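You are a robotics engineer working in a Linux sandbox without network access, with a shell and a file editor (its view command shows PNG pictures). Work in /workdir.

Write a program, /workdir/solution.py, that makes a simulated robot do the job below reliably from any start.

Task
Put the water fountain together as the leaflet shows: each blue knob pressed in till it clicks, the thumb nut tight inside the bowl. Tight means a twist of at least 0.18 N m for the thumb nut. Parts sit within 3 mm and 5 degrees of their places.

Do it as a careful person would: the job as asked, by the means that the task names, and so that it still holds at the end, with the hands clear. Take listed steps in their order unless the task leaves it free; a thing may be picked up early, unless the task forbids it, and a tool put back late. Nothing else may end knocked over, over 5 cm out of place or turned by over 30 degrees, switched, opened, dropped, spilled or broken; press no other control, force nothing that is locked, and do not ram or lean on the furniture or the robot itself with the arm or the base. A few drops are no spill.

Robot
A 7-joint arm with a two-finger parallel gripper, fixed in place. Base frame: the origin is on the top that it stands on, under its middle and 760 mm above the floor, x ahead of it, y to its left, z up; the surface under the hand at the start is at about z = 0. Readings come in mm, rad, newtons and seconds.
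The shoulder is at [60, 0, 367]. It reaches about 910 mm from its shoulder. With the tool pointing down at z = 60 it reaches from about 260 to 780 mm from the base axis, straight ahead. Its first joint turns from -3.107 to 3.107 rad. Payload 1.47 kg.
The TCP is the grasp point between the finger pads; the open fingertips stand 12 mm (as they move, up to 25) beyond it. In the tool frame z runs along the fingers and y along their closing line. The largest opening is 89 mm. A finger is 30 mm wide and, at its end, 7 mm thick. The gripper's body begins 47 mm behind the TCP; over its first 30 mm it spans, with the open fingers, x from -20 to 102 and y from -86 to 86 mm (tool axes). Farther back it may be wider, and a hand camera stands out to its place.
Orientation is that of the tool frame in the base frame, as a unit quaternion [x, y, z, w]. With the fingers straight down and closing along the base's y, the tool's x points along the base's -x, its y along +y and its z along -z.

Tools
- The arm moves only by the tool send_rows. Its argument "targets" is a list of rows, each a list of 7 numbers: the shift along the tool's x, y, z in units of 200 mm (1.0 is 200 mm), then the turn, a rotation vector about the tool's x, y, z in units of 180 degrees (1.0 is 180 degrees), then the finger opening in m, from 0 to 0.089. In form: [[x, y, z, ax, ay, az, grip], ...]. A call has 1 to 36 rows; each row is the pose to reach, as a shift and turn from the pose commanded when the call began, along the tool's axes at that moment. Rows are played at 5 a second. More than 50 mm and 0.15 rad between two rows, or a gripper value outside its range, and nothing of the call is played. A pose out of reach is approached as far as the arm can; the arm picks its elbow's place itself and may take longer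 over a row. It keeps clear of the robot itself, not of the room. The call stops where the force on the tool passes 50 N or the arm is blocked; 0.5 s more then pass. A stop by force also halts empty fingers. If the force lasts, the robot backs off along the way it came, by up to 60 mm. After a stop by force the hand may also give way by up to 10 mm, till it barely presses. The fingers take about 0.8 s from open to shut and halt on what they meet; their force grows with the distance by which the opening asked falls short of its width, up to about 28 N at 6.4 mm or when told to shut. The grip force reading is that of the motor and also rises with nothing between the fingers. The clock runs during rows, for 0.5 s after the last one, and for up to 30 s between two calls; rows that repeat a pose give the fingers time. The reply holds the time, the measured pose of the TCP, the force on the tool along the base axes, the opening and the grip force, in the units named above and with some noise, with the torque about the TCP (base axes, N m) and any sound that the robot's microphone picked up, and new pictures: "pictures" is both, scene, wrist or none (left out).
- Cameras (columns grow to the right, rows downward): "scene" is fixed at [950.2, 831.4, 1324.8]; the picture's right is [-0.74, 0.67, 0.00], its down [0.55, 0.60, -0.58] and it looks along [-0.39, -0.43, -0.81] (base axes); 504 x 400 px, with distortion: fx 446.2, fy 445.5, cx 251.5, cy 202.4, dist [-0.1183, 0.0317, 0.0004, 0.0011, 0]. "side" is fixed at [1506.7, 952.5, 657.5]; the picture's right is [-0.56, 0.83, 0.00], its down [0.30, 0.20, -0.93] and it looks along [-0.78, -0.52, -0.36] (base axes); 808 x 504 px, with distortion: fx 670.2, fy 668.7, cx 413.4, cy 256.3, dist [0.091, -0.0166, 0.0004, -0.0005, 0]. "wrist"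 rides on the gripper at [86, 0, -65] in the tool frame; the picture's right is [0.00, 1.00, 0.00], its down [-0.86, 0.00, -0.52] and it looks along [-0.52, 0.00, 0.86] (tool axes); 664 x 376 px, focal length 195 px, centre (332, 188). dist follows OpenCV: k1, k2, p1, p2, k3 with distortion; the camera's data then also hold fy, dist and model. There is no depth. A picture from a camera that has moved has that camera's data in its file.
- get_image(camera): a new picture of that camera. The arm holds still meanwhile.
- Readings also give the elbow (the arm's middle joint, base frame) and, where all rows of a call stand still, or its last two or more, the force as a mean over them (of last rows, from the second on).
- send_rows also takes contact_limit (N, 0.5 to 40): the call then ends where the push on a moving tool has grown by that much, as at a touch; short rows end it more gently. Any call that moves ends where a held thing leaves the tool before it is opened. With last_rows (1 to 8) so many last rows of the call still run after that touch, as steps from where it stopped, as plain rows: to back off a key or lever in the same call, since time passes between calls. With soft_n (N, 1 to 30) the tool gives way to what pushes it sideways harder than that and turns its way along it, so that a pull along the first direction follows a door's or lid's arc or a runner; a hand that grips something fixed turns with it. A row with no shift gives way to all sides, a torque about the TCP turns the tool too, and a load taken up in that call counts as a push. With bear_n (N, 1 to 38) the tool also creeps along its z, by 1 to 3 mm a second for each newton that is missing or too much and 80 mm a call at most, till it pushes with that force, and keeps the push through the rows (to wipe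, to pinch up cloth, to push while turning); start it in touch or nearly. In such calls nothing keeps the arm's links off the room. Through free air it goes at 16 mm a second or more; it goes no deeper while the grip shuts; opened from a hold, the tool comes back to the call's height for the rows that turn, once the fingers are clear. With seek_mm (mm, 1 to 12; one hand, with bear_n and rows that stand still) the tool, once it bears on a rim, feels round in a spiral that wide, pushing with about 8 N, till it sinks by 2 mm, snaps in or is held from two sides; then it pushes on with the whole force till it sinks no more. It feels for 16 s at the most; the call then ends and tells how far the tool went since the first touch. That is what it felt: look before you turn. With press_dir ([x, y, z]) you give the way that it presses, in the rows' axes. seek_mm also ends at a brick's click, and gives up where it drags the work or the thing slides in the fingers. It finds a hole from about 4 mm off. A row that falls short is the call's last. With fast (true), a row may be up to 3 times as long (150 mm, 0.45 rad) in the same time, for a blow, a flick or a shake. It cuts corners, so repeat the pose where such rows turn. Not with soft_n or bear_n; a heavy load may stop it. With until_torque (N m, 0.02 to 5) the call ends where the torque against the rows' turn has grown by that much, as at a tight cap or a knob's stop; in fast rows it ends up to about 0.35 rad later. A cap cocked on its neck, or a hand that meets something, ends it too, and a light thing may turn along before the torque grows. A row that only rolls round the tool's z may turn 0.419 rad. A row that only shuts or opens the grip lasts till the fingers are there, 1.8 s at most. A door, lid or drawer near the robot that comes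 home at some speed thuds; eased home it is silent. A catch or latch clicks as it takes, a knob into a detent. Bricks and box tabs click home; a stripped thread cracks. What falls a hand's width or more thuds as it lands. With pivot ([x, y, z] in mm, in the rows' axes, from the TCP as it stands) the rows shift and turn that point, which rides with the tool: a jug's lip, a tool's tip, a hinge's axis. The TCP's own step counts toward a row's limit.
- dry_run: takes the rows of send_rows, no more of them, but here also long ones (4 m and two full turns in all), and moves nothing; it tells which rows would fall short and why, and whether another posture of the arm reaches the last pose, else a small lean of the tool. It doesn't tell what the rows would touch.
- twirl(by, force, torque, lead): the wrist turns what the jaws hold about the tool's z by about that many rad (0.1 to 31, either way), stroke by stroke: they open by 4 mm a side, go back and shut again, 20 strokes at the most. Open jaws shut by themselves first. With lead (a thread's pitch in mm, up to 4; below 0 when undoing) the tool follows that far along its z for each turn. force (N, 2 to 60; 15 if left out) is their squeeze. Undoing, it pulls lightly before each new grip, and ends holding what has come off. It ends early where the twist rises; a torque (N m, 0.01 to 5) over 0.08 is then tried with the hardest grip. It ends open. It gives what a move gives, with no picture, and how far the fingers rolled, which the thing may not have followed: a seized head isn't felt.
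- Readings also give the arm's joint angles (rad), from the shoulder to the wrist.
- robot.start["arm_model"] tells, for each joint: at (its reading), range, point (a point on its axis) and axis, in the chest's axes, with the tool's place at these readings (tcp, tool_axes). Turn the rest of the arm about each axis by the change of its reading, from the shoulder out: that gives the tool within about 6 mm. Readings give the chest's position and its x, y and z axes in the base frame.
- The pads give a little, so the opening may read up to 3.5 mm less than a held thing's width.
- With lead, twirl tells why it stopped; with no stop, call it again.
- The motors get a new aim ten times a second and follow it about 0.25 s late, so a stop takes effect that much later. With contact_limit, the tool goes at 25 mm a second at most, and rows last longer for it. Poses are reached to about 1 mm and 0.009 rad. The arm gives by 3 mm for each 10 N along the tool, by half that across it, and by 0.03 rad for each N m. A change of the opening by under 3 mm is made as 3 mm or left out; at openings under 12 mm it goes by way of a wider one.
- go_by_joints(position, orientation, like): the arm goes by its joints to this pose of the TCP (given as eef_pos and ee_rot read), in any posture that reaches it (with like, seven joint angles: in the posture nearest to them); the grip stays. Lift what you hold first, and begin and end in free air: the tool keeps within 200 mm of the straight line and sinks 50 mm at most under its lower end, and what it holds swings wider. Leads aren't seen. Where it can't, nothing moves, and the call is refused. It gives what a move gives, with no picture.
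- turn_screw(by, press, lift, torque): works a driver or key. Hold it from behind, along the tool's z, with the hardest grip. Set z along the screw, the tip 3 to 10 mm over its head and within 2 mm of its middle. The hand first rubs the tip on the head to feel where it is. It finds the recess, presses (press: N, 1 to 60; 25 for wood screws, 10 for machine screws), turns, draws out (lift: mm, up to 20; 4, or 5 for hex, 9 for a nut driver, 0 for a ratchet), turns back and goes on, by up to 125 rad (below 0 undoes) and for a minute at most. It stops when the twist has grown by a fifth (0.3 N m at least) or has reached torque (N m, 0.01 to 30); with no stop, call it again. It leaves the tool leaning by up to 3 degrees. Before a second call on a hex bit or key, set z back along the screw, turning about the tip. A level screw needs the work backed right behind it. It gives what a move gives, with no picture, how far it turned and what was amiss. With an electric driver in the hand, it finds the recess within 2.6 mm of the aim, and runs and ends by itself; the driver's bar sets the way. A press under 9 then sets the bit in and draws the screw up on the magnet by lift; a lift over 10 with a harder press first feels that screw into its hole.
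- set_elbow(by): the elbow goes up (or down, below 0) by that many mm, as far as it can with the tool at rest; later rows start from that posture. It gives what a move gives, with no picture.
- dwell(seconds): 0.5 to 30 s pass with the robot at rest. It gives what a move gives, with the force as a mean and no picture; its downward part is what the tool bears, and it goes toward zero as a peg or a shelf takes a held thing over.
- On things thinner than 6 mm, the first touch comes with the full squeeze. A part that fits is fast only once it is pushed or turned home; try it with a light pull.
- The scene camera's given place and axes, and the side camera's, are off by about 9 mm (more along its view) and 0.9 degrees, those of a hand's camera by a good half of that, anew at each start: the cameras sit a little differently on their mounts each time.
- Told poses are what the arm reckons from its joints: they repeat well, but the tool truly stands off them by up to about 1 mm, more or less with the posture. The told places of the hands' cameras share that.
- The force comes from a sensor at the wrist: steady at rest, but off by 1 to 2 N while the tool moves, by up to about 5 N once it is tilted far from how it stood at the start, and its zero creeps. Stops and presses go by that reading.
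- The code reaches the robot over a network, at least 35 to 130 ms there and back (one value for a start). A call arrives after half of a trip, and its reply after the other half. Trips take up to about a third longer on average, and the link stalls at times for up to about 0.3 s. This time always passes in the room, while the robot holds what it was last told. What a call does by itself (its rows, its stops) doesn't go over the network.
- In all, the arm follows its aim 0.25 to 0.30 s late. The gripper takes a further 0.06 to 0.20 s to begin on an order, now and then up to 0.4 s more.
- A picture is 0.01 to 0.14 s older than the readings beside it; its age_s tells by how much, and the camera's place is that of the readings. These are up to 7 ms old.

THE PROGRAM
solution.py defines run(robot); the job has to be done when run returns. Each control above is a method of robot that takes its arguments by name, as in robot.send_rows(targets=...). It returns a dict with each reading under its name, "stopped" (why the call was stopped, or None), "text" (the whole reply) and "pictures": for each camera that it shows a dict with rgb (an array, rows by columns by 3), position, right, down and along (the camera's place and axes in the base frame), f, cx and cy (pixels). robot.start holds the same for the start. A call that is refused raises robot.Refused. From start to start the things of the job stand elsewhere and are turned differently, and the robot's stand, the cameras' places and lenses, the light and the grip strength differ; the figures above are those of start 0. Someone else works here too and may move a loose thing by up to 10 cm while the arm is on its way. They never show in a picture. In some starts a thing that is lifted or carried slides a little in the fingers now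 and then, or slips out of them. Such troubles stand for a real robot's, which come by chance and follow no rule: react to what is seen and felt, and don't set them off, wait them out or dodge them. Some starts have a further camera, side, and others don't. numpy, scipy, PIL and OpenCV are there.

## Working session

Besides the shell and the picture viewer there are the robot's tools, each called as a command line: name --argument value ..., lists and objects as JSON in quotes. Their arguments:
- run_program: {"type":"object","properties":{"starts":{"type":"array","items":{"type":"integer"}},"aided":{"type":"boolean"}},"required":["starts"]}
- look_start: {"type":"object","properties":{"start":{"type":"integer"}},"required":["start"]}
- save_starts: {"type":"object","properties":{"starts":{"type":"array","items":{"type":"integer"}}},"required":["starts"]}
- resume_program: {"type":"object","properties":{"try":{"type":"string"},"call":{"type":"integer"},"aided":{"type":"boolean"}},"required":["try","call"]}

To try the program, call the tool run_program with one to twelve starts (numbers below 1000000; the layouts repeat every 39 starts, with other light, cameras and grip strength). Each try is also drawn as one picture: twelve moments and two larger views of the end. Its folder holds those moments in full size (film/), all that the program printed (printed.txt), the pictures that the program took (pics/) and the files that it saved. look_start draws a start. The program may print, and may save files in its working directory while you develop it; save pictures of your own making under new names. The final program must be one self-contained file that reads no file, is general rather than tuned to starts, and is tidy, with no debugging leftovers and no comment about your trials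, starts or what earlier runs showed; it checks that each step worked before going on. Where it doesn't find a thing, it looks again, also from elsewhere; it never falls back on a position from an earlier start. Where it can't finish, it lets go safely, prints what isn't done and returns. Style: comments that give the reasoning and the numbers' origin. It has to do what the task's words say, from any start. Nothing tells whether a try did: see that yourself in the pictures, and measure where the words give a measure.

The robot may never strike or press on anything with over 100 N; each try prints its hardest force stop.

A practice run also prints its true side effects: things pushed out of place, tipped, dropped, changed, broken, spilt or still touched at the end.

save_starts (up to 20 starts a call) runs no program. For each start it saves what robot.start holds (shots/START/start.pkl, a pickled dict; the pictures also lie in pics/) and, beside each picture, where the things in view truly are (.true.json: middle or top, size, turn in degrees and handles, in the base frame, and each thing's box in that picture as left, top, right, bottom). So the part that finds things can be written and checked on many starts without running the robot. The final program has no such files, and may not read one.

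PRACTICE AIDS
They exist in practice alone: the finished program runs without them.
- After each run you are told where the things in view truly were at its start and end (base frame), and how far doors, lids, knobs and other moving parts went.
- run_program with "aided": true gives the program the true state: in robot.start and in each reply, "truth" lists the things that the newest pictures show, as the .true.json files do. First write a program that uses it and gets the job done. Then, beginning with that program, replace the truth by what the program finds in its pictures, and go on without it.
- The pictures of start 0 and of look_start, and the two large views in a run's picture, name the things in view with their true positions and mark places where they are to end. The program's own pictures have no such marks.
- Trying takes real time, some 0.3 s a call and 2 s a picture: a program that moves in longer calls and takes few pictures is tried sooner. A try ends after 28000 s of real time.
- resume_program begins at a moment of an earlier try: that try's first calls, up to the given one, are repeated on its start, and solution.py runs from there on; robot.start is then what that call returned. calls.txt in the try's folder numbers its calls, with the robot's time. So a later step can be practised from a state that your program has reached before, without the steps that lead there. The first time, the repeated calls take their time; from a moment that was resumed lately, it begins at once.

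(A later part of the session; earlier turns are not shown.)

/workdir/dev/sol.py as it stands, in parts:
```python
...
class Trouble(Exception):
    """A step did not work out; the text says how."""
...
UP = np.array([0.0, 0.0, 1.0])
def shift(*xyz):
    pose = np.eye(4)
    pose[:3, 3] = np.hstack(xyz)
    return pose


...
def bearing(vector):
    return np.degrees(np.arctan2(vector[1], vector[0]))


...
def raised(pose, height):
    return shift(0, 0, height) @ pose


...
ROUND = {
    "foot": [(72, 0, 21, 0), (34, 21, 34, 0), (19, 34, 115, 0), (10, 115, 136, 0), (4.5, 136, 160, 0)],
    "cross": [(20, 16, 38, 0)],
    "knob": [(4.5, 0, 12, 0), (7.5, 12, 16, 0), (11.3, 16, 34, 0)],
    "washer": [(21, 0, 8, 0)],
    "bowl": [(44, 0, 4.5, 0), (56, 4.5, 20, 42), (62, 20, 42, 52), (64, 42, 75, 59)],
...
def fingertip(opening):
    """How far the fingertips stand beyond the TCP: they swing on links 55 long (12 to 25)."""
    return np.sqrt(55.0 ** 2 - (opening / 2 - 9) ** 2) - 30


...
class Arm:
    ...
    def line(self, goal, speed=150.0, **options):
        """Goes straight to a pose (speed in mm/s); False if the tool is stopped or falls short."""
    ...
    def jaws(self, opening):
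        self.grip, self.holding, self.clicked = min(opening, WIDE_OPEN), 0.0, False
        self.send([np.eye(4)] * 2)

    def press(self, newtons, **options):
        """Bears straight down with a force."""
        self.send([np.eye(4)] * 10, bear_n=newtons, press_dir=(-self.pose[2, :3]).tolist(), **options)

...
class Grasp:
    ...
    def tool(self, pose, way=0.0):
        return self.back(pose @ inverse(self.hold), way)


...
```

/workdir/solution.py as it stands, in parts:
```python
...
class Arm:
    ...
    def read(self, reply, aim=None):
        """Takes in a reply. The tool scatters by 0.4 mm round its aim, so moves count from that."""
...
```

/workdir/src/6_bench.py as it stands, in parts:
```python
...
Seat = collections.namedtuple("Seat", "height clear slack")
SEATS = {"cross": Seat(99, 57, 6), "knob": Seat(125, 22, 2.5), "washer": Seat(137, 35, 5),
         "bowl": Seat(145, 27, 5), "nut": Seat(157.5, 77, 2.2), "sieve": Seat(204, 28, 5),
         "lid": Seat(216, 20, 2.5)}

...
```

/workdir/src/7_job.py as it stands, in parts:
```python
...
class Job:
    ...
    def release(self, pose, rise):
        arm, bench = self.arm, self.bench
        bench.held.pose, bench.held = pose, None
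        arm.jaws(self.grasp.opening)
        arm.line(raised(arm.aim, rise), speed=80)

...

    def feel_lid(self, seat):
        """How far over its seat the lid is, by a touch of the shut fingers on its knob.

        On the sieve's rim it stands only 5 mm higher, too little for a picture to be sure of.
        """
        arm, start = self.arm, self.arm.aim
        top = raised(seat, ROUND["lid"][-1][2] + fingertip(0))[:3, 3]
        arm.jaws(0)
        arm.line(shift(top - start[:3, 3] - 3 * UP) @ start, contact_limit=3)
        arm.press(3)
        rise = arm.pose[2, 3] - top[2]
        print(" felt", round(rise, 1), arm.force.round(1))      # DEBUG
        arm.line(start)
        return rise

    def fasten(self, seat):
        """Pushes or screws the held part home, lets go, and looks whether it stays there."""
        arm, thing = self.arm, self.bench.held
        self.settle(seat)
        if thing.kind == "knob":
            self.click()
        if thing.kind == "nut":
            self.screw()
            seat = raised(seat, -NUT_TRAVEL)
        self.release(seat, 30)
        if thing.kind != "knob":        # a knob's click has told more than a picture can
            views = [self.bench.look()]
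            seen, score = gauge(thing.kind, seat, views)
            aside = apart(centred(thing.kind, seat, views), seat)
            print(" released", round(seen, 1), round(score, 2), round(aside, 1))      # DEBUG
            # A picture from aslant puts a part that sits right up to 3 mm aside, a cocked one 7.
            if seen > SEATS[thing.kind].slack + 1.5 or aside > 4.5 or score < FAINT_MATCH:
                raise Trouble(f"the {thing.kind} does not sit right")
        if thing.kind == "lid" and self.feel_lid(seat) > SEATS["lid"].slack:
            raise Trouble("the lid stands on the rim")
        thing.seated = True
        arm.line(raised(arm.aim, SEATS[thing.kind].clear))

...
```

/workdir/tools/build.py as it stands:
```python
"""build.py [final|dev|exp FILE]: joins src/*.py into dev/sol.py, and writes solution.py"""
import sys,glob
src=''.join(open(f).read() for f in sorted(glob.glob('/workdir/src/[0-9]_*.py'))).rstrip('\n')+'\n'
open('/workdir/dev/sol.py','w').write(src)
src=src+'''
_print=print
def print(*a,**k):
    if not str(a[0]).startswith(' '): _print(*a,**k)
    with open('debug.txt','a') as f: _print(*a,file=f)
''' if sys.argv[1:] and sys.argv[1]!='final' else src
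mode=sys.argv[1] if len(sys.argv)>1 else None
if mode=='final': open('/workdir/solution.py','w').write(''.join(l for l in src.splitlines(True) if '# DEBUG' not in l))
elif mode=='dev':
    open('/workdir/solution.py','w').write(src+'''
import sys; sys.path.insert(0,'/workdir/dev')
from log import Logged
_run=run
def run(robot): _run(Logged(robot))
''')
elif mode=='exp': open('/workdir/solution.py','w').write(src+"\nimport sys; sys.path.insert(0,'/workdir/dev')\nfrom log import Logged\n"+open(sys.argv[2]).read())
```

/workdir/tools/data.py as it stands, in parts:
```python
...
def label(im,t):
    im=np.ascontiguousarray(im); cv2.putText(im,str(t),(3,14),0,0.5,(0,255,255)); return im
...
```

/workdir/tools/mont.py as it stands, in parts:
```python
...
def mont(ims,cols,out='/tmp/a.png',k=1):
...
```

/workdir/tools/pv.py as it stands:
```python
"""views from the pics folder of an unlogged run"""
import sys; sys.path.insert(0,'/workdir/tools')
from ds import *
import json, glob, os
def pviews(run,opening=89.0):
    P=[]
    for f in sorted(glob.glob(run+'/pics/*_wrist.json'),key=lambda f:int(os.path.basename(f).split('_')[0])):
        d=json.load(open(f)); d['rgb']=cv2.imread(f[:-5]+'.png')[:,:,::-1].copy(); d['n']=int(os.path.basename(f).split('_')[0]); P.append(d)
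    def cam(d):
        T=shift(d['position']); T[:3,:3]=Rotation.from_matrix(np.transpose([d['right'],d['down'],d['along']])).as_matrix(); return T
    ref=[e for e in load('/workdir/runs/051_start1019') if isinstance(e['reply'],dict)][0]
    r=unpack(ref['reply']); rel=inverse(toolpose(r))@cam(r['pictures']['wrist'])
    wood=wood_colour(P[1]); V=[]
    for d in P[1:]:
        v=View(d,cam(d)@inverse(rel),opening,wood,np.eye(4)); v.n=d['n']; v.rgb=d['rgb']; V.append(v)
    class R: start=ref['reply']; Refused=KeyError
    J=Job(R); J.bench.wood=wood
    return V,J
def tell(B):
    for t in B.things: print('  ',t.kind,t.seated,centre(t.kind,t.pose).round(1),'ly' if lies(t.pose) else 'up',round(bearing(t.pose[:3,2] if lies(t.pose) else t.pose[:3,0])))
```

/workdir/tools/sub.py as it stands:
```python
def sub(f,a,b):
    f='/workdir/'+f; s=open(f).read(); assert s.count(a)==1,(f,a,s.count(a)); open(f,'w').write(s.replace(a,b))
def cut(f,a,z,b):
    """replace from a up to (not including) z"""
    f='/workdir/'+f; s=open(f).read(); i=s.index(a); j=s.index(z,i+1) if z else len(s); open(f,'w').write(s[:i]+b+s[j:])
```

```bash
cd /workdir && python - <<'E'
import sys; sys.path.insert(0,'tools')
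from sub import *
cut('src/7_job.py','    def feel_lid(self, seat):','    def fasten(self, seat):','''    def feel_lid(self, seat):
        """Touches the lid's knob with shut fingers, which also nudges in a lid that is nearly there.

        On the sieve's rim it stands only 5 mm higher, too little for a picture to be sure of.
        """
        arm, start = self.arm, self.arm.aim
        top = raised(seat, ROUND["lid"][-1][2] + fingertip(0))[:3, 3]
        arm.jaws(0)
        arm.line(shift(top - start[:3, 3] - 3 * UP) @ start, contact_limit=3)
        arm.press(3)
        print(" felt", round(arm.pose[2, 3] - top[2], 1), arm.force.round(1))      # DEBUG
        if abs(arm.pose[2, 3] - top[2]) > 2:
            raise Trouble("the lid is not down in the sieve")
        arm.line(start)
        arm.jaws(self.grasp.opening)

''')
sub('src/7_job.py','''        if thing.kind == "lid" and self.feel_lid(seat) > SEATS["lid"].slack:
            raise Trouble("the lid stands on the rim")
''','')
sub('src/7_job.py','''        self.release(seat, 30)
''','''        self.release(seat, 30)
        if thing.kind == "lid":
            self.feel_lid(seat)
''')
sub('src/6_bench.py','"lid": Seat(216, 20, 2.5)','"lid": Seat(216, 20, 3)')
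E
grep -n "def feel_lid" -A45 src/7_job.py; cat > /tmp/a2.py <<'E'
import sys; sys.path.insert(0,'/workdir/tools')
from pv import *
V,J=pviews('/workdir/runs/053_start1025'); B=J.bench
print([(v.n,*v.tool[:3,3].round().astype(int).tolist(),round(bearing(v.tool[:3,0])),round(np.degrees(np.arccos(-v.tool[2,2])))) for i,v in enumerate(V)][-42:])
V,J=pviews('/workdir/runs/053_start1056'); B=J.bench
print([(v.n,*v.tool[:3,3].round().astype(int).tolist()) for i,v in enumerate(V)][-20:])
mont([label(v.rgb[:,:,::-1],v.n) for v in V[-18:-16]+V[-10:-8]],2,k=1)
E
python /tmp/a2.py
```

```text
279:    def feel_lid(self, seat):
280-        """Touches the lid's knob with shut fingers, which also nudges in a lid that is nearly there.
281-
282-        On the sieve's rim it stands only 5 mm higher, too little for a picture to be sure of.
283-        """
284-        arm, start = self.arm, self.arm.aim
285-        top = raised(seat, ROUND["lid"][-1][2] + fingertip(0))[:3, 3]
286-        arm.jaws(0)
287-        arm.line(shift(top - start[:3, 3] - 3 * UP) @ start, contact_limit=3)
288-        arm.press(3)
289-        print(" felt", round(arm.pose[2, 3] - top[2], 1), arm.force.round(1))      # DEBUG
290-        if abs(arm.pose[2, 3] - top[2]) > 2:
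291-            raise Trouble("the lid is not down in the sieve")
292-        arm.line(start)
293-        arm.jaws(self.grasp.opening)
294-
295-    def fasten(self, seat):
296-        """Pushes or screws the held part home, lets go, and looks whether it stays there."""
297-        arm, thing = self.arm, self.bench.held
298-        self.settle(seat)
299-        if thing.kind == "knob":
300-            self.click()
301-        if thing.kind == "nut":
302-            self.screw()
303-            seat = raised(seat, -NUT_TRAVEL)
304-        self.release(seat, 30)
305-        if thing.kind == "lid":
306-            self.feel_lid(seat)
307-        if thing.kind != "knob":        # a knob's click has told more than a picture can
308-            views = [self.bench.look()]
309-            seen, score = gauge(thing.kind, seat, views)
310-            aside = apart(centred(thing.kind, seat, views), seat)
311-            print(" released", round(seen, 1), round(score, 2), round(aside, 1))      # DEBUG
312-            # A picture from aslant puts a part that sits right up to 3 mm aside, a cocked one 7.
313-            if seen > SEATS[thing.kind].slack + 1.5 or aside > 4.5 or score < FAINT_MATCH:
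314-                raise Trouble(f"the {thing.kind} does not sit right")
315-        thing.seated = True
316-        arm.line(raised(arm.aim, SEATS[thing.kind].clear))
317-
318-    def step(self, kind):
319-        """Does the next thing towards getting a part of this kind on."""
320-        arm, bench = self.arm, self.bench
321-        if kind == "knob":
322-            bench.find_sockets()
323-        thing, grasp, rest = self.plan(kind)
324-        if not self.take(thing, grasp):
[(371, 383, -324, 130, -45, 0), (374, 383, -324, 61, -45, 0), (383, 329, 209, 223, 50, 0), (386, 330, 209, 162, 50, 0), (389, 329, 209, 191, 50, 0), (395, 299, -161, 185, -120, 0), (398, 299, -161, 115, -120, 0), (406, 282, 250, 277, 50, 0), (409, 282, 249, 225, 50, 0), (412, 282, 249, 254, 50, 0), (427, 266, 503, 345, 15, 15), (429, 334, 231, 345, 0, 15), (432, 333, -39, 345, 0, 15), (435, 256, -312, 345, -15, 15), (441, 598, -99, 205, -50, 15), (444, 596, 250, 205, 50, 15), (455, 265, 504, 345, 15, 15), (457, 333, 231, 346, 0, 15), (460, 333, -39, 345, 0, 15), (464, 256, -312, 345, -15, 15), (469, 598, -98, 205, -50, 15), (472, 597, 249, 205, 50, 15), (476, 349, -194, 150, -55, 20), (479, 350, -194, 80, -55, 20), (497, 559, -102, 135, -120, 47), (500, 558, -102, 65, -120, 47), (517, 545, -124, 159, -15, 0), (520, 546, -123, 89, -15, 0), (529, 329, 208, 313, 125, 0), (532, 331, 209, 211, 125, 0), (604, 331, 209, 234, 124, 0), (609, 386, 526, 142, 60, 0), (612, 386, 525, 73, 60, 0), (621, 330, 210, 294, 35, 0), (624, 329, 209, 249, 35, 0), (626, 331, 209, 240, 35, 0), (629, 332, 207, 267, 36, 0), (634, 426, 376, 176, 45, 0), (637, 425, 376, 106, 45, 0), (647, 329, 209, 333, 35, 0), (650, 329, 209, 282, 35, 0), (653, 329, 210, 312, 35, 0)]
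[(425, 329, 146, 231), (430, 335, 476, 142), (433, 335, 475, 73), (443, 265, 504, 345), (445, 333, 231, 346), (448, 333, -39, 345), (451, 255, -312, 345), (456, 598, -98, 205), (459, 597, 249, 205), (462, 353, 545, 142), (466, 352, 545, 72), (474, 329, 147, 294), (477, 328, 148, 248), (479, 328, 148, 241), (482, 328, 147, 270), (487, 380, 312, 176), (490, 380, 312, 106), (500, 328, 147, 333), (503, 329, 147, 287), (506, 329, 148, 315)]
```

View /tmp/a.png

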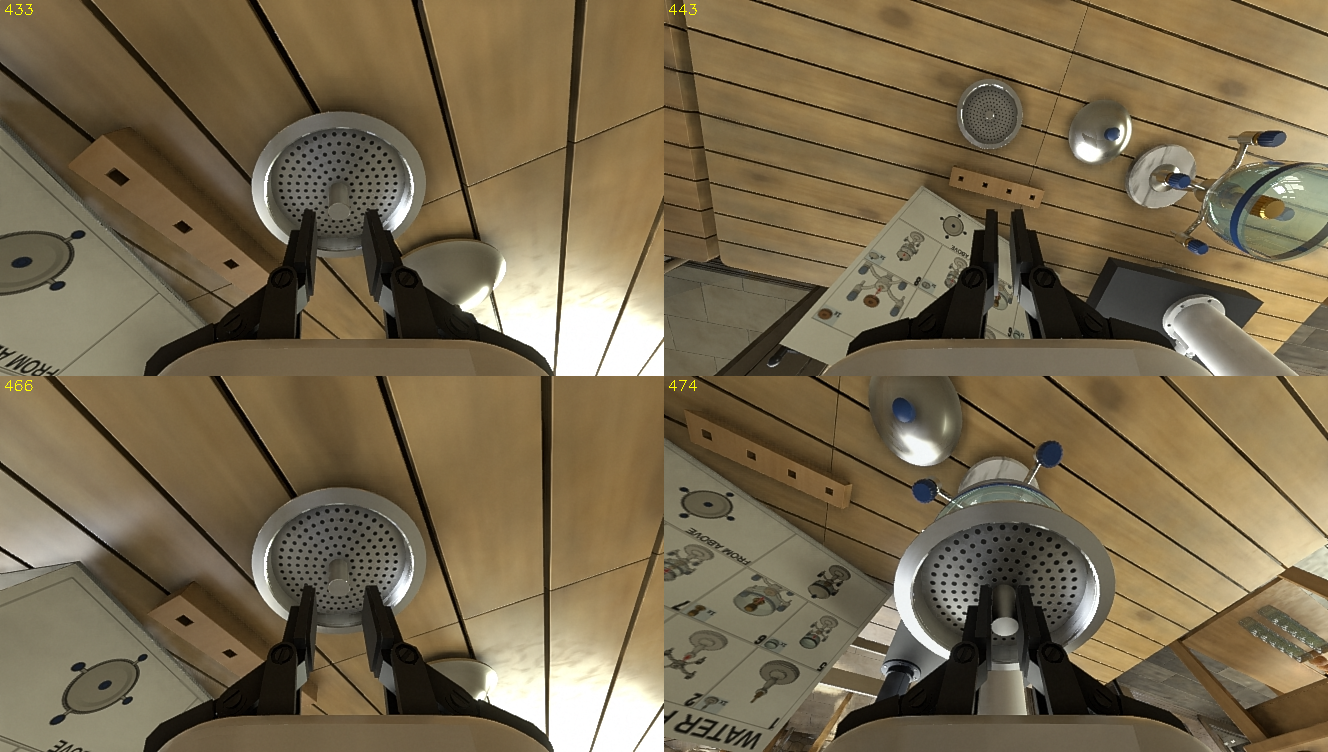

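```bash
cd /workdir && python tools/build.py final; awk 'length>108' solution.py; python -c "import ast;ast.parse(open('solution.py').read())"; cp solution.py dev/final_v5.py; md5sum solution.py
```

```text
69d740cfb399782ea621a269ad30bfe2  solution.py
```

run_program --starts '[1026,1027,1028,1029,1030,1031]'

```text
start 1026: the program ran to its end; ended at 848 s after 410 calls; force stops 0; side effects: none; picture: runs/057_start1026/film.png
truly, at the start (base frame, mm): fountain foot middle [394.0, 103.0, 80.0], turned 92.0 degrees; tap cross middle [475.0, -128.0, 19.0], turned 153.0 degrees; cork washer middle [271.0, -183.0, 4.0], turned 99.0 degrees; glass bowl middle [261.0, -357.0, 38.0], turned 11.0 degrees; ice sieve middle [368.0, 450.0, 16.0], turned 94.0 degrees; domed lid middle [430.0, 262.0, 33.0], turned 90.0 degrees; tap knob middle [334.0, 331.0, 12.0], turned 70.0 degrees; tap knob middle [256.0, 293.0, 12.0], turned 66.0 degrees; tap knob middle [359.0, 566.0, 12.0], turned -8.0 degrees; tap knob middle [312.0, 591.0, 12.0], turned -7.0 degrees; thumb nut middle [394.0, -345.0, 16.0], turned -19.0 degrees; knob holder middle [260.0, 440.0, 10.0], turned 180.0 degrees
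truly, at the end (base frame, mm): fountain foot middle [395.0, 103.0, 80.0], turned 92.0 degrees; tap cross middle [395.0, 104.0, 118.0], turned -178.0 degrees; cork washer middle [396.0, 103.0, 141.0], turned -79.0 degrees; glass bowl middle [395.0, 104.0, 182.0], turned 146.0 degrees; ice sieve middle [396.0, 104.0, 220.0], turned 54.0 degrees; domed lid middle [395.0, 104.0, 248.0], turned 93.0 degrees; tap knob middle [303.0, 100.0, 142.0], turned 92.0 degrees; tap knob middle [487.0, 107.0, 142.0], turned -43.0 degrees; tap knob middle [398.0, 12.0, 142.0], turned -18.0 degrees; tap knob middle [391.0, 196.0, 142.0], turned 32.0 degrees; thumb nut middle [395.0, 103.0, 174.0], turned 58.0 degrees
The fountain is put together.

start 1027: the program ran to its end; ended at 848 s after 426 calls; force stops 0; side effects: none; picture: runs/057_start1027/film.png
truly, at the start (base frame, mm): fountain foot middle [400.0, 90.0, 80.0], turned 90.0 degrees; tap cross middle [431.0, -126.0, 19.0], turned 129.0 degrees; cork washer middle [234.0, -339.0, 4.0], turned 75.0 degrees; glass bowl middle [245.0, -230.0, 38.0], turned 90.0 degrees; ice sieve middle [385.0, 425.0, 16.0], turned 90.0 degrees; domed lid middle [430.0, 262.0, 33.0], turned 90.0 degrees; tap knob middle [287.0, 613.0, 12.0], turned 13.0 degrees; tap knob middle [321.0, 219.0, 12.0], turned -25.0 degrees; tap knob middle [264.0, 449.0, 25.0], turned 95.0 degrees; tap knob middle [319.0, 567.0, 12.0], turned -159.0 degrees; thumb nut middle [381.0, -326.0, 16.0], turned 89.0 degrees; knob holder middle [267.0, 422.0, 10.0], turned -175.0 degrees
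truly, at the end (base frame, mm): fountain foot middle [399.0, 89.0, 80.0], turned 89.0 degrees; tap cross middle [399.0, 89.0, 118.0], turned 179.0 degrees; cork washer middle [399.0, 89.0, 141.0], turned -173.0 degrees; glass bowl middle [398.0, 89.0, 182.0], turned -136.0 degrees; ice sieve middle [399.0, 89.0, 220.0], turned 46.0 degrees; domed lid middle [400.0, 90.0, 248.0], turned 76.0 degrees; tap knob middle [401.0, 181.0, 142.0], turned 21.0 degrees; tap knob middle [307.0, 91.0, 142.0], turned 73.0 degrees; tap knob middle [491.0, 88.0, 142.0], turned 49.0 degrees; tap knob middle [397.0, -3.0, 142.0], turned -47.0 degrees; thumb nut middle [399.0, 89.0, 174.0], turned 25.0 degrees
The fountain is put together.

start 1028: the program ran to its end; ended at 1144 s after 609 calls; force stops 0; side effects: none; picture: runs/057_start1028/film.png
truly, at the start (base frame, mm): fountain foot middle [394.0, 103.0, 80.0], turned 91.0 degrees; tap cross middle [480.0, -119.0, 19.0], turned 152.0 degrees; cork washer middle [383.0, -187.0, 4.0], turned 72.0 degrees; glass bowl middle [251.0, -269.0, 38.0], turned 87.0 degrees; ice sieve middle [385.0, 425.0, 16.0], turned 90.0 degrees; domed lid middle [407.0, 268.0, 33.0], turned 92.0 degrees; tap knob middle [303.0, 364.0, 12.0], turned 12.0 degrees; tap knob middle [292.0, 301.0, 12.0], turned 149.0 degrees; tap knob middle [311.0, 569.0, 12.0], turned 122.0 degrees; tap knob middle [267.0, 594.0, 12.0], turned -105.0 degrees; thumb nut middle [302.0, -385.0, 16.0], turned 35.0 degrees
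truly, at the end (base frame, mm): fountain foot middle [394.0, 103.0, 80.0], turned 90.0 degrees; tap cross middle [395.0, 103.0, 118.0], turned -180.0 degrees; cork washer middle [395.0, 103.0, 141.0], turned 154.0 degrees; glass bowl middle [394.0, 104.0, 182.0], turned -137.0 degrees; ice sieve middle [395.0, 103.0, 220.0], turned 48.0 degrees; domed lid middle [395.0, 103.0, 248.0], turned 76.0 degrees; tap knob middle [303.0, 103.0, 142.0], turned 90.0 degrees; tap knob middle [395.0, 11.0, 142.0], turned -42.0 degrees; tap knob middle [394.0, 195.0, 142.0], turned 23.0 degrees; tap knob middle [487.0, 104.0, 142.0], turned 22.0 degrees; thumb nut middle [394.0, 103.0, 174.0], turned -19.0 degrees
With the nut: a part slipped out of the fingers.
The fountain is put together.

start 1029: the program ran to its end; ended at 965 s after 493 calls; force stops 0; side effects: none; picture: runs/057_start1029/film.png
truly, at the start (base frame, mm): fountain foot middle [361.0, 6.0, 80.0], turned 88.0 degrees; tap cross middle [447.0, -217.0, 19.0], turned 148.0 degrees; cork washer middle [395.0, -260.0, 4.0], turned 92.0 degrees; glass bowl middle [245.0, -330.0, 38.0], turned 90.0 degrees; ice sieve middle [385.0, 325.0, 16.0], turned 90.0 degrees; domed lid middle [430.0, 162.0, 33.0], turned 90.0 degrees; tap knob middle [254.0, 213.0, 12.0], turned -16.0 degrees; tap knob middle [333.0, 153.0, 12.0], turned -49.0 degrees; tap knob middle [390.0, 431.0, 12.0], turned 34.0 degrees; tap knob middle [286.0, 471.0, 12.0], turned -136.0 degrees; thumb nut middle [347.0, -414.0, 16.0], turned 176.0 degrees
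truly, at the end (base frame, mm): fountain foot middle [361.0, 6.0, 80.0], turned 88.0 degrees; tap cross middle [362.0, 6.0, 118.0], turned -93.0 degrees; cork washer middle [362.0, 6.0, 141.0], turned 179.0 degrees; glass bowl middle [362.0, 7.0, 182.0], turned -168.0 degrees; ice sieve middle [361.0, 6.0, 220.0], turned 43.0 degrees; domed lid middle [361.0, 6.0, 248.0], turned 73.0 degrees; tap knob middle [366.0, 98.0, 142.0], turned -2.0 degrees; tap knob middle [454.0, 2.0, 142.0], turned -3.0 degrees; tap knob middle [357.0, -86.0, 142.0], turned -18.0 degrees; tap knob middle [270.0, 10.0, 142.0], turned 48.0 degrees; thumb nut middle [361.0, 6.0, 174.0], turned 43.0 degrees
The fountain is put together.

start 1030: the program ran to its end; ended at 1026 s after 499 calls; force stops 0; side effects: none; picture: runs/057_start1030/film.png
truly, at the start (base frame, mm): fountain foot middle [287.0, 42.0, 80.0], turned 91.0 degrees; tap cross middle [315.0, -158.0, 19.0], turned 140.0 degrees; cork washer middle [285.0, -375.0, 4.0], turned -70.0 degrees; glass bowl middle [147.0, -263.0, 38.0], turned 89.0 degrees; ice sieve middle [271.0, 380.0, 16.0], turned 93.0 degrees; domed lid middle [324.0, 206.0, 33.0], turned 88.0 degrees; tap knob middle [256.0, 510.0, 12.0], turned 36.0 degrees; tap knob middle [219.0, 258.0, 12.0], turned -127.0 degrees; tap knob middle [206.0, 515.0, 12.0], turned -76.0 degrees; tap knob middle [175.0, 229.0, 12.0], turned 179.0 degrees; thumb nut middle [291.0, -452.0, 16.0], turned -134.0 degrees; knob holder middle [160.0, 390.0, 10.0], turned 180.0 degrees; leaflet middle [6.0, 463.0, 133.0], turned 86.0 degrees
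truly, at the end (base frame, mm): fountain foot middle [287.0, 42.0, 80.0], turned 91.0 degrees; tap cross middle [287.0, 42.0, 118.0], turned -179.0 degrees; cork washer middle [286.0, 41.0, 141.0], turned 36.0 degrees; glass bowl middle [286.0, 41.0, 182.0], turned 165.0 degrees; ice sieve middle [286.0, 42.0, 220.0], turned 48.0 degrees; domed lid middle [286.0, 42.0, 248.0], turned 89.0 degrees; tap knob middle [288.0, -50.0, 142.0], turned -59.0 degrees; tap knob middle [195.0, 40.0, 142.0], turned 63.0 degrees; tap knob middle [379.0, 43.0, 142.0], turned 52.0 degrees; tap knob middle [285.0, 134.0, 142.0], turned 31.0 degrees; thumb nut middle [287.0, 42.0, 174.0], turned 30.0 degrees
The fountain is put together.

start 1031: the program ran to its end; ended at 1191 s after 588 calls; force stops 0; side effects: none; picture: runs/057_start1031/film.png
truly, at the start (base frame, mm): fountain foot middle [400.0, 140.0, 80.0], turned 90.0 degrees; tap cross middle [462.0, -91.0, 19.0], turned 148.0 degrees; cork washer middle [295.0, -338.0, 4.0], turned 161.0 degrees; glass bowl middle [245.0, -180.0, 38.0], turned 90.0 degrees; ice sieve middle [385.0, 475.0, 16.0], turned 90.0 degrees; domed lid middle [410.0, 314.0, 33.0], turned 84.0 degrees; tap knob middle [259.0, 352.0, 12.0], turned 18.0 degrees; tap knob middle [266.0, 215.0, 12.0], turned 141.0 degrees; tap knob middle [306.0, 587.0, 12.0], turned -3.0 degrees; tap knob middle [409.0, 571.0, 12.0], turned 10.0 degrees; thumb nut middle [370.0, -353.0, 16.0], turned 47.0 degrees; knob holder middle [263.0, 471.0, 10.0], turned 177.0 degrees
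truly, at the end (base frame, mm): fountain foot middle [400.0, 140.0, 80.0], turned 89.0 degrees; tap cross middle [400.0, 140.0, 118.0], turned 179.0 degrees; cork washer middle [400.0, 139.0, 141.0], turned -111.0 degrees; glass bowl middle [399.0, 140.0, 182.0], turned -121.0 degrees; ice sieve middle [400.0, 140.0, 220.0], turned 60.0 degrees; domed lid middle [400.0, 140.0, 248.0], turned 53.0 degrees; tap knob middle [308.0, 141.0, 142.0], turned 89.0 degrees; tap knob middle [402.0, 232.0, 142.0], turned 74.0 degrees; tap knob middle [492.0, 139.0, 142.0], turned 45.0 degrees; tap knob middle [399.0, 48.0, 142.0], turned -18.0 degrees; thumb nut middle [400.0, 140.0, 174.0], turned 56.0 degrees
The fountain is put together.
```

run_program --starts '[1032,1033,1034,1035,1036,1037]'

```text
start 1032: the program ran to its end; ended at 1023 s after 512 calls; force stops 0; side effects: none; picture: runs/058_start1032/film.png
truly, at the start (base frame, mm): fountain foot middle [350.0, 140.0, 80.0], turned 90.0 degrees; tap cross middle [371.0, -52.0, 19.0], turned 136.0 degrees; cork washer middle [329.0, -182.0, 4.0], turned 99.0 degrees; glass bowl middle [195.0, -180.0, 38.0], turned 90.0 degrees; ice sieve middle [335.0, 475.0, 16.0], turned 90.0 degrees; domed lid middle [380.0, 312.0, 33.0], turned 90.0 degrees; tap knob middle [232.0, 478.0, 12.0], turned 93.0 degrees; tap knob middle [267.0, 368.0, 12.0], turned -42.0 degrees; tap knob middle [253.0, 591.0, 12.0], turned -113.0 degrees; tap knob middle [209.0, 656.0, 12.0], turned -54.0 degrees; thumb nut middle [309.0, -258.0, 16.0], turned -66.0 degrees; knob holder middle [198.0, 455.0, 10.0], turned -178.0 degrees; leaflet middle [-1.0, 623.0, 133.0], turned 73.0 degrees
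truly, at the end (base frame, mm): fountain foot middle [350.0, 140.0, 80.0], turned 90.0 degrees; tap cross middle [350.0, 140.0, 118.0], turned 180.0 degrees; cork washer middle [350.0, 140.0, 141.0], turned -171.0 degrees; glass bowl middle [351.0, 140.0, 182.0], turned -106.0 degrees; ice sieve middle [350.0, 139.0, 220.0], turned 60.0 degrees; domed lid middle [350.0, 139.0, 248.0], turned 90.0 degrees; tap knob middle [258.0, 140.0, 142.0], turned 117.0 degrees; tap knob middle [442.0, 140.0, 142.0], turned -34.0 degrees; tap knob middle [351.0, 232.0, 142.0], turned 46.0 degrees; tap knob middle [350.0, 48.0, 142.0], turned 14.0 degrees; thumb nut middle [350.0, 140.0, 174.0], turned 59.0 degrees
The fountain is put together.

start 1033: the program ran to its end; ended at 1024 s after 512 calls; force stops 0; side effects: none; picture: runs/058_start1033/film.png
truly, at the start (base frame, mm): fountain foot middle [400.0, 90.0, 80.0], turned 90.0 degrees; tap cross middle [433.0, -118.0, 19.0], turned 135.0 degrees; cork washer middle [353.0, -153.0, 4.0], turned 63.0 degrees; glass bowl middle [245.0, -230.0, 38.0], turned 90.0 degrees; ice sieve middle [383.0, 413.0, 16.0], turned 91.0 degrees; domed lid middle [424.0, 252.0, 33.0], turned 87.0 degrees; tap knob middle [258.0, 222.0, 12.0], turned -3.0 degrees; tap knob middle [243.0, 349.0, 25.0], turned 89.0 degrees; tap knob middle [326.0, 578.0, 12.0], turned -30.0 degrees; tap knob middle [312.0, 532.0, 12.0], turned -119.0 degrees; thumb nut middle [272.0, -407.0, 16.0], turned 43.0 degrees; knob holder middle [243.0, 377.0, 10.0], turned 179.0 degrees; leaflet middle [43.0, 546.0, 133.0], turned 71.0 degrees
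truly, at the end (base frame, mm): fountain foot middle [488.0, 90.0, 80.0], turned 91.0 degrees; tap cross middle [488.0, 90.0, 118.0], turned -179.0 degrees; cork washer middle [488.0, 90.0, 141.0], turned 110.0 degrees; glass bowl middle [488.0, 91.0, 182.0], turned -150.0 degrees; ice sieve middle [489.0, 90.0, 220.0], turned 61.0 degrees; domed lid middle [489.0, 91.0, 248.0], turned 63.0 degrees; tap knob middle [396.0, 88.0, 142.0], turned 69.0 degrees; tap knob middle [580.0, 91.0, 142.0], turned 40.0 degrees; tap knob middle [489.0, -2.0, 142.0], turned -30.0 degrees; tap knob middle [487.0, 182.0, 142.0], turned 96.0 degrees; thumb nut middle [488.0, 90.0, 174.0], turned 48.0 degrees
With the cross: the foot is not where it was.
The fountain is put together.

start 1034: the program ran to its end; ended at 960 s after 491 calls; force stops 0; side effects: none; picture: runs/058_start1034/film.png
truly, at the start (base frame, mm): fountain foot middle [328.0, 104.0, 80.0], turned 86.0 degrees; tap cross middle [392.0, -107.0, 19.0], turned 145.0 degrees; cork washer middle [370.0, -437.0, 4.0], turned 33.0 degrees; glass bowl middle [193.0, -199.0, 38.0], turned 90.0 degrees; ice sieve middle [335.0, 425.0, 16.0], turned 90.0 degrees; domed lid middle [380.0, 262.0, 33.0], turned 90.0 degrees; tap knob middle [235.0, 271.0, 12.0], turned 155.0 degrees; tap knob middle [284.0, 262.0, 12.0], turned -65.0 degrees; tap knob middle [332.0, 524.0, 12.0], turned -86.0 degrees; tap knob middle [259.0, 570.0, 12.0], turned 123.0 degrees; thumb nut middle [265.0, -321.0, 16.0], turned 88.0 degrees; knob holder middle [210.0, 440.0, 10.0], turned 180.0 degrees
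truly, at the end (base frame, mm): fountain foot middle [328.0, 104.0, 80.0], turned 85.0 degrees; tap cross middle [328.0, 105.0, 118.0], turned 175.0 degrees; cork washer middle [328.0, 104.0, 141.0], turned 132.0 degrees; glass bowl middle [328.0, 105.0, 182.0], turned -140.0 degrees; ice sieve middle [328.0, 104.0, 220.0], turned 56.0 degrees; domed lid middle [328.0, 104.0, 248.0], turned 101.0 degrees; tap knob middle [319.0, 13.0, 142.0], turned -7.0 degrees; tap knob middle [236.0, 113.0, 142.0], turned 69.0 degrees; tap knob middle [420.0, 96.0, 142.0], turned 9.0 degrees; tap knob middle [337.0, 196.0, 142.0], turned 25.0 degrees; thumb nut middle [328.0, 104.0, 174.0], turned 52.0 degrees
The fountain is put together.

start 1035: the program ran to its end; ended at 912 s after 488 calls; force stops 0; side effects: none; picture: runs/058_start1035/film.png
truly, at the start (base frame, mm): fountain foot middle [393.0, 3.0, 80.0], turned 90.0 degrees; tap cross middle [455.0, -235.0, 19.0], turned 142.0 degrees; cork washer middle [393.0, -546.0, 4.0], turned 103.0 degrees; glass bowl middle [245.0, -330.0, 38.0], turned 90.0 degrees; ice sieve middle [375.0, 347.0, 16.0], turned 90.0 degrees; domed lid middle [430.0, 162.0, 33.0], turned 90.0 degrees; tap knob middle [292.0, 213.0, 12.0], turned -33.0 degrees; tap knob middle [305.0, 130.0, 12.0], turned 45.0 degrees; tap knob middle [309.0, 173.0, 12.0], turned 4.0 degrees; tap knob middle [254.0, 119.0, 12.0], turned 132.0 degrees; thumb nut middle [293.0, -483.0, 16.0], turned -54.0 degrees
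truly, at the end (base frame, mm): fountain foot middle [393.0, 3.0, 80.0], turned 90.0 degrees; tap cross middle [393.0, 3.0, 118.0], turned -90.0 degrees; cork washer middle [394.0, 3.0, 141.0], turned -153.0 degrees; glass bowl middle [393.0, 4.0, 182.0], turned -136.0 degrees; ice sieve middle [394.0, 4.0, 220.0], turned 42.0 degrees; domed lid middle [394.0, 4.0, 248.0], turned 76.0 degrees; tap knob middle [485.0, 2.0, 142.0], turned 152.0 degrees; tap knob middle [392.0, -89.0, 142.0], turned -61.0 degrees; tap knob middle [301.0, 4.0, 142.0], turned 74.0 degrees; tap knob middle [393.0, 95.0, 142.0], turned 46.0 degrees; thumb nut middle [393.0, 3.0, 174.0], turned 29.0 degrees
The fountain is put together.

start 1036: the program ran to its end; ended at 915 s after 455 calls; force stops 0; side effects: none; picture: runs/058_start1036/film.png
truly, at the start (base frame, mm): fountain foot middle [378.0, 100.0, 80.0], turned 86.0 degrees; tap cross middle [473.0, -104.0, 19.0], turned 161.0 degrees; cork washer middle [390.0, -275.0, 4.0], turned 20.0 degrees; glass bowl middle [245.0, -230.0, 38.0], turned 90.0 degrees; ice sieve middle [385.0, 425.0, 16.0], turned 90.0 degrees; domed lid middle [430.0, 262.0, 33.0], turned 90.0 degrees; tap knob middle [293.0, 226.0, 12.0], turned -59.0 degrees; tap knob middle [404.0, 531.0, 12.0], turned 130.0 degrees; tap knob middle [340.0, 328.0, 12.0], turned 2.0 degrees; tap knob middle [290.0, 299.0, 12.0], turned -176.0 degrees; thumb nut middle [289.0, -333.0, 16.0], turned 79.0 degrees
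truly, at the end (base frame, mm): fountain foot middle [378.0, 99.0, 80.0], turned 86.0 degrees; tap cross middle [378.0, 100.0, 118.0], turned 176.0 degrees; cork washer middle [379.0, 99.0, 141.0], turned 107.0 degrees; glass bowl middle [379.0, 99.0, 182.0], turned -139.0 degrees; ice sieve middle [380.0, 99.0, 220.0], turned 42.0 degrees; domed lid middle [379.0, 99.0, 248.0], turned 86.0 degrees; tap knob middle [385.0, 192.0, 142.0], turned 26.0 degrees; tap knob middle [286.0, 106.0, 142.0], turned 86.0 degrees; tap knob middle [372.0, 8.0, 142.0], turned 10.0 degrees; tap knob middle [470.0, 93.0, 142.0], turned 57.0 degrees; thumb nut middle [378.0, 99.0, 174.0], turned 56.0 degrees
The fountain is put together.

start 1037: the program ran to its end; ended at 859 s after 417 calls; force stops 0; side effects: none; picture: runs/058_start1037/film.png
truly, at the start (base frame, mm): fountain foot middle [386.0, 97.0, 80.0], turned 87.0 degrees; tap cross middle [421.0, -124.0, 19.0], turned 133.0 degrees; cork washer middle [389.0, -334.0, 4.0], turned 95.0 degrees; glass bowl middle [245.0, -230.0, 38.0], turned 90.0 degrees; ice sieve middle [379.0, 422.0, 16.0], turned 96.0 degrees; domed lid middle [430.0, 262.0, 33.0], turned 90.0 degrees; tap knob middle [261.0, 249.0, 12.0], turned 54.0 degrees; tap knob middle [336.0, 241.0, 12.0], turned -8.0 degrees; tap knob middle [347.0, 579.0, 12.0], turned 158.0 degrees; tap knob middle [262.0, 589.0, 12.0], turned 106.0 degrees; thumb nut middle [317.0, -382.0, 16.0], turned 4.0 degrees
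truly, at the end (base frame, mm): fountain foot middle [386.0, 97.0, 80.0], turned 87.0 degrees; tap cross middle [387.0, 97.0, 118.0], turned 177.0 degrees; cork washer middle [386.0, 97.0, 141.0], turned 165.0 degrees; glass bowl middle [387.0, 96.0, 182.0], turned -138.0 degrees; ice sieve middle [387.0, 97.0, 220.0], turned 48.0 degrees; domed lid middle [387.0, 96.0, 248.0], turned 88.0 degrees; tap knob middle [295.0, 103.0, 142.0], turned 86.0 degrees; tap knob middle [479.0, 92.0, 142.0], turned -34.0 degrees; tap knob middle [392.0, 189.0, 142.0], turned 27.0 degrees; tap knob middle [381.0, 6.0, 142.0], turned -49.0 degrees; thumb nut middle [386.0, 97.0, 174.0], turned 55.0 degrees
The fountain is put together.
```

```bash
cd /workdir && md5sum solution.py dev/final_v5.py && wc -l solution.py && grep -nE "DEBUG|open\(|import |trial|truth|start [0-9]|print\(" solution.py
```

```text
69d740cfb399782ea621a269ad30bfe2  solution.py
69d740cfb399782ea621a269ad30bfe2  dev/final_v5.py
1731 solution.py
7:import collections
8:import copy
9:import itertools
10:import re
12:import cv2
13:import numpy as np
14:from scipy.spatial.transform import Rotation
1706:                print(f"With the {kind}: {mishap}.")
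1731:    print(f"Not done: the {', '.join(left)} still to go on." if left else "The fountain is put together.")
```

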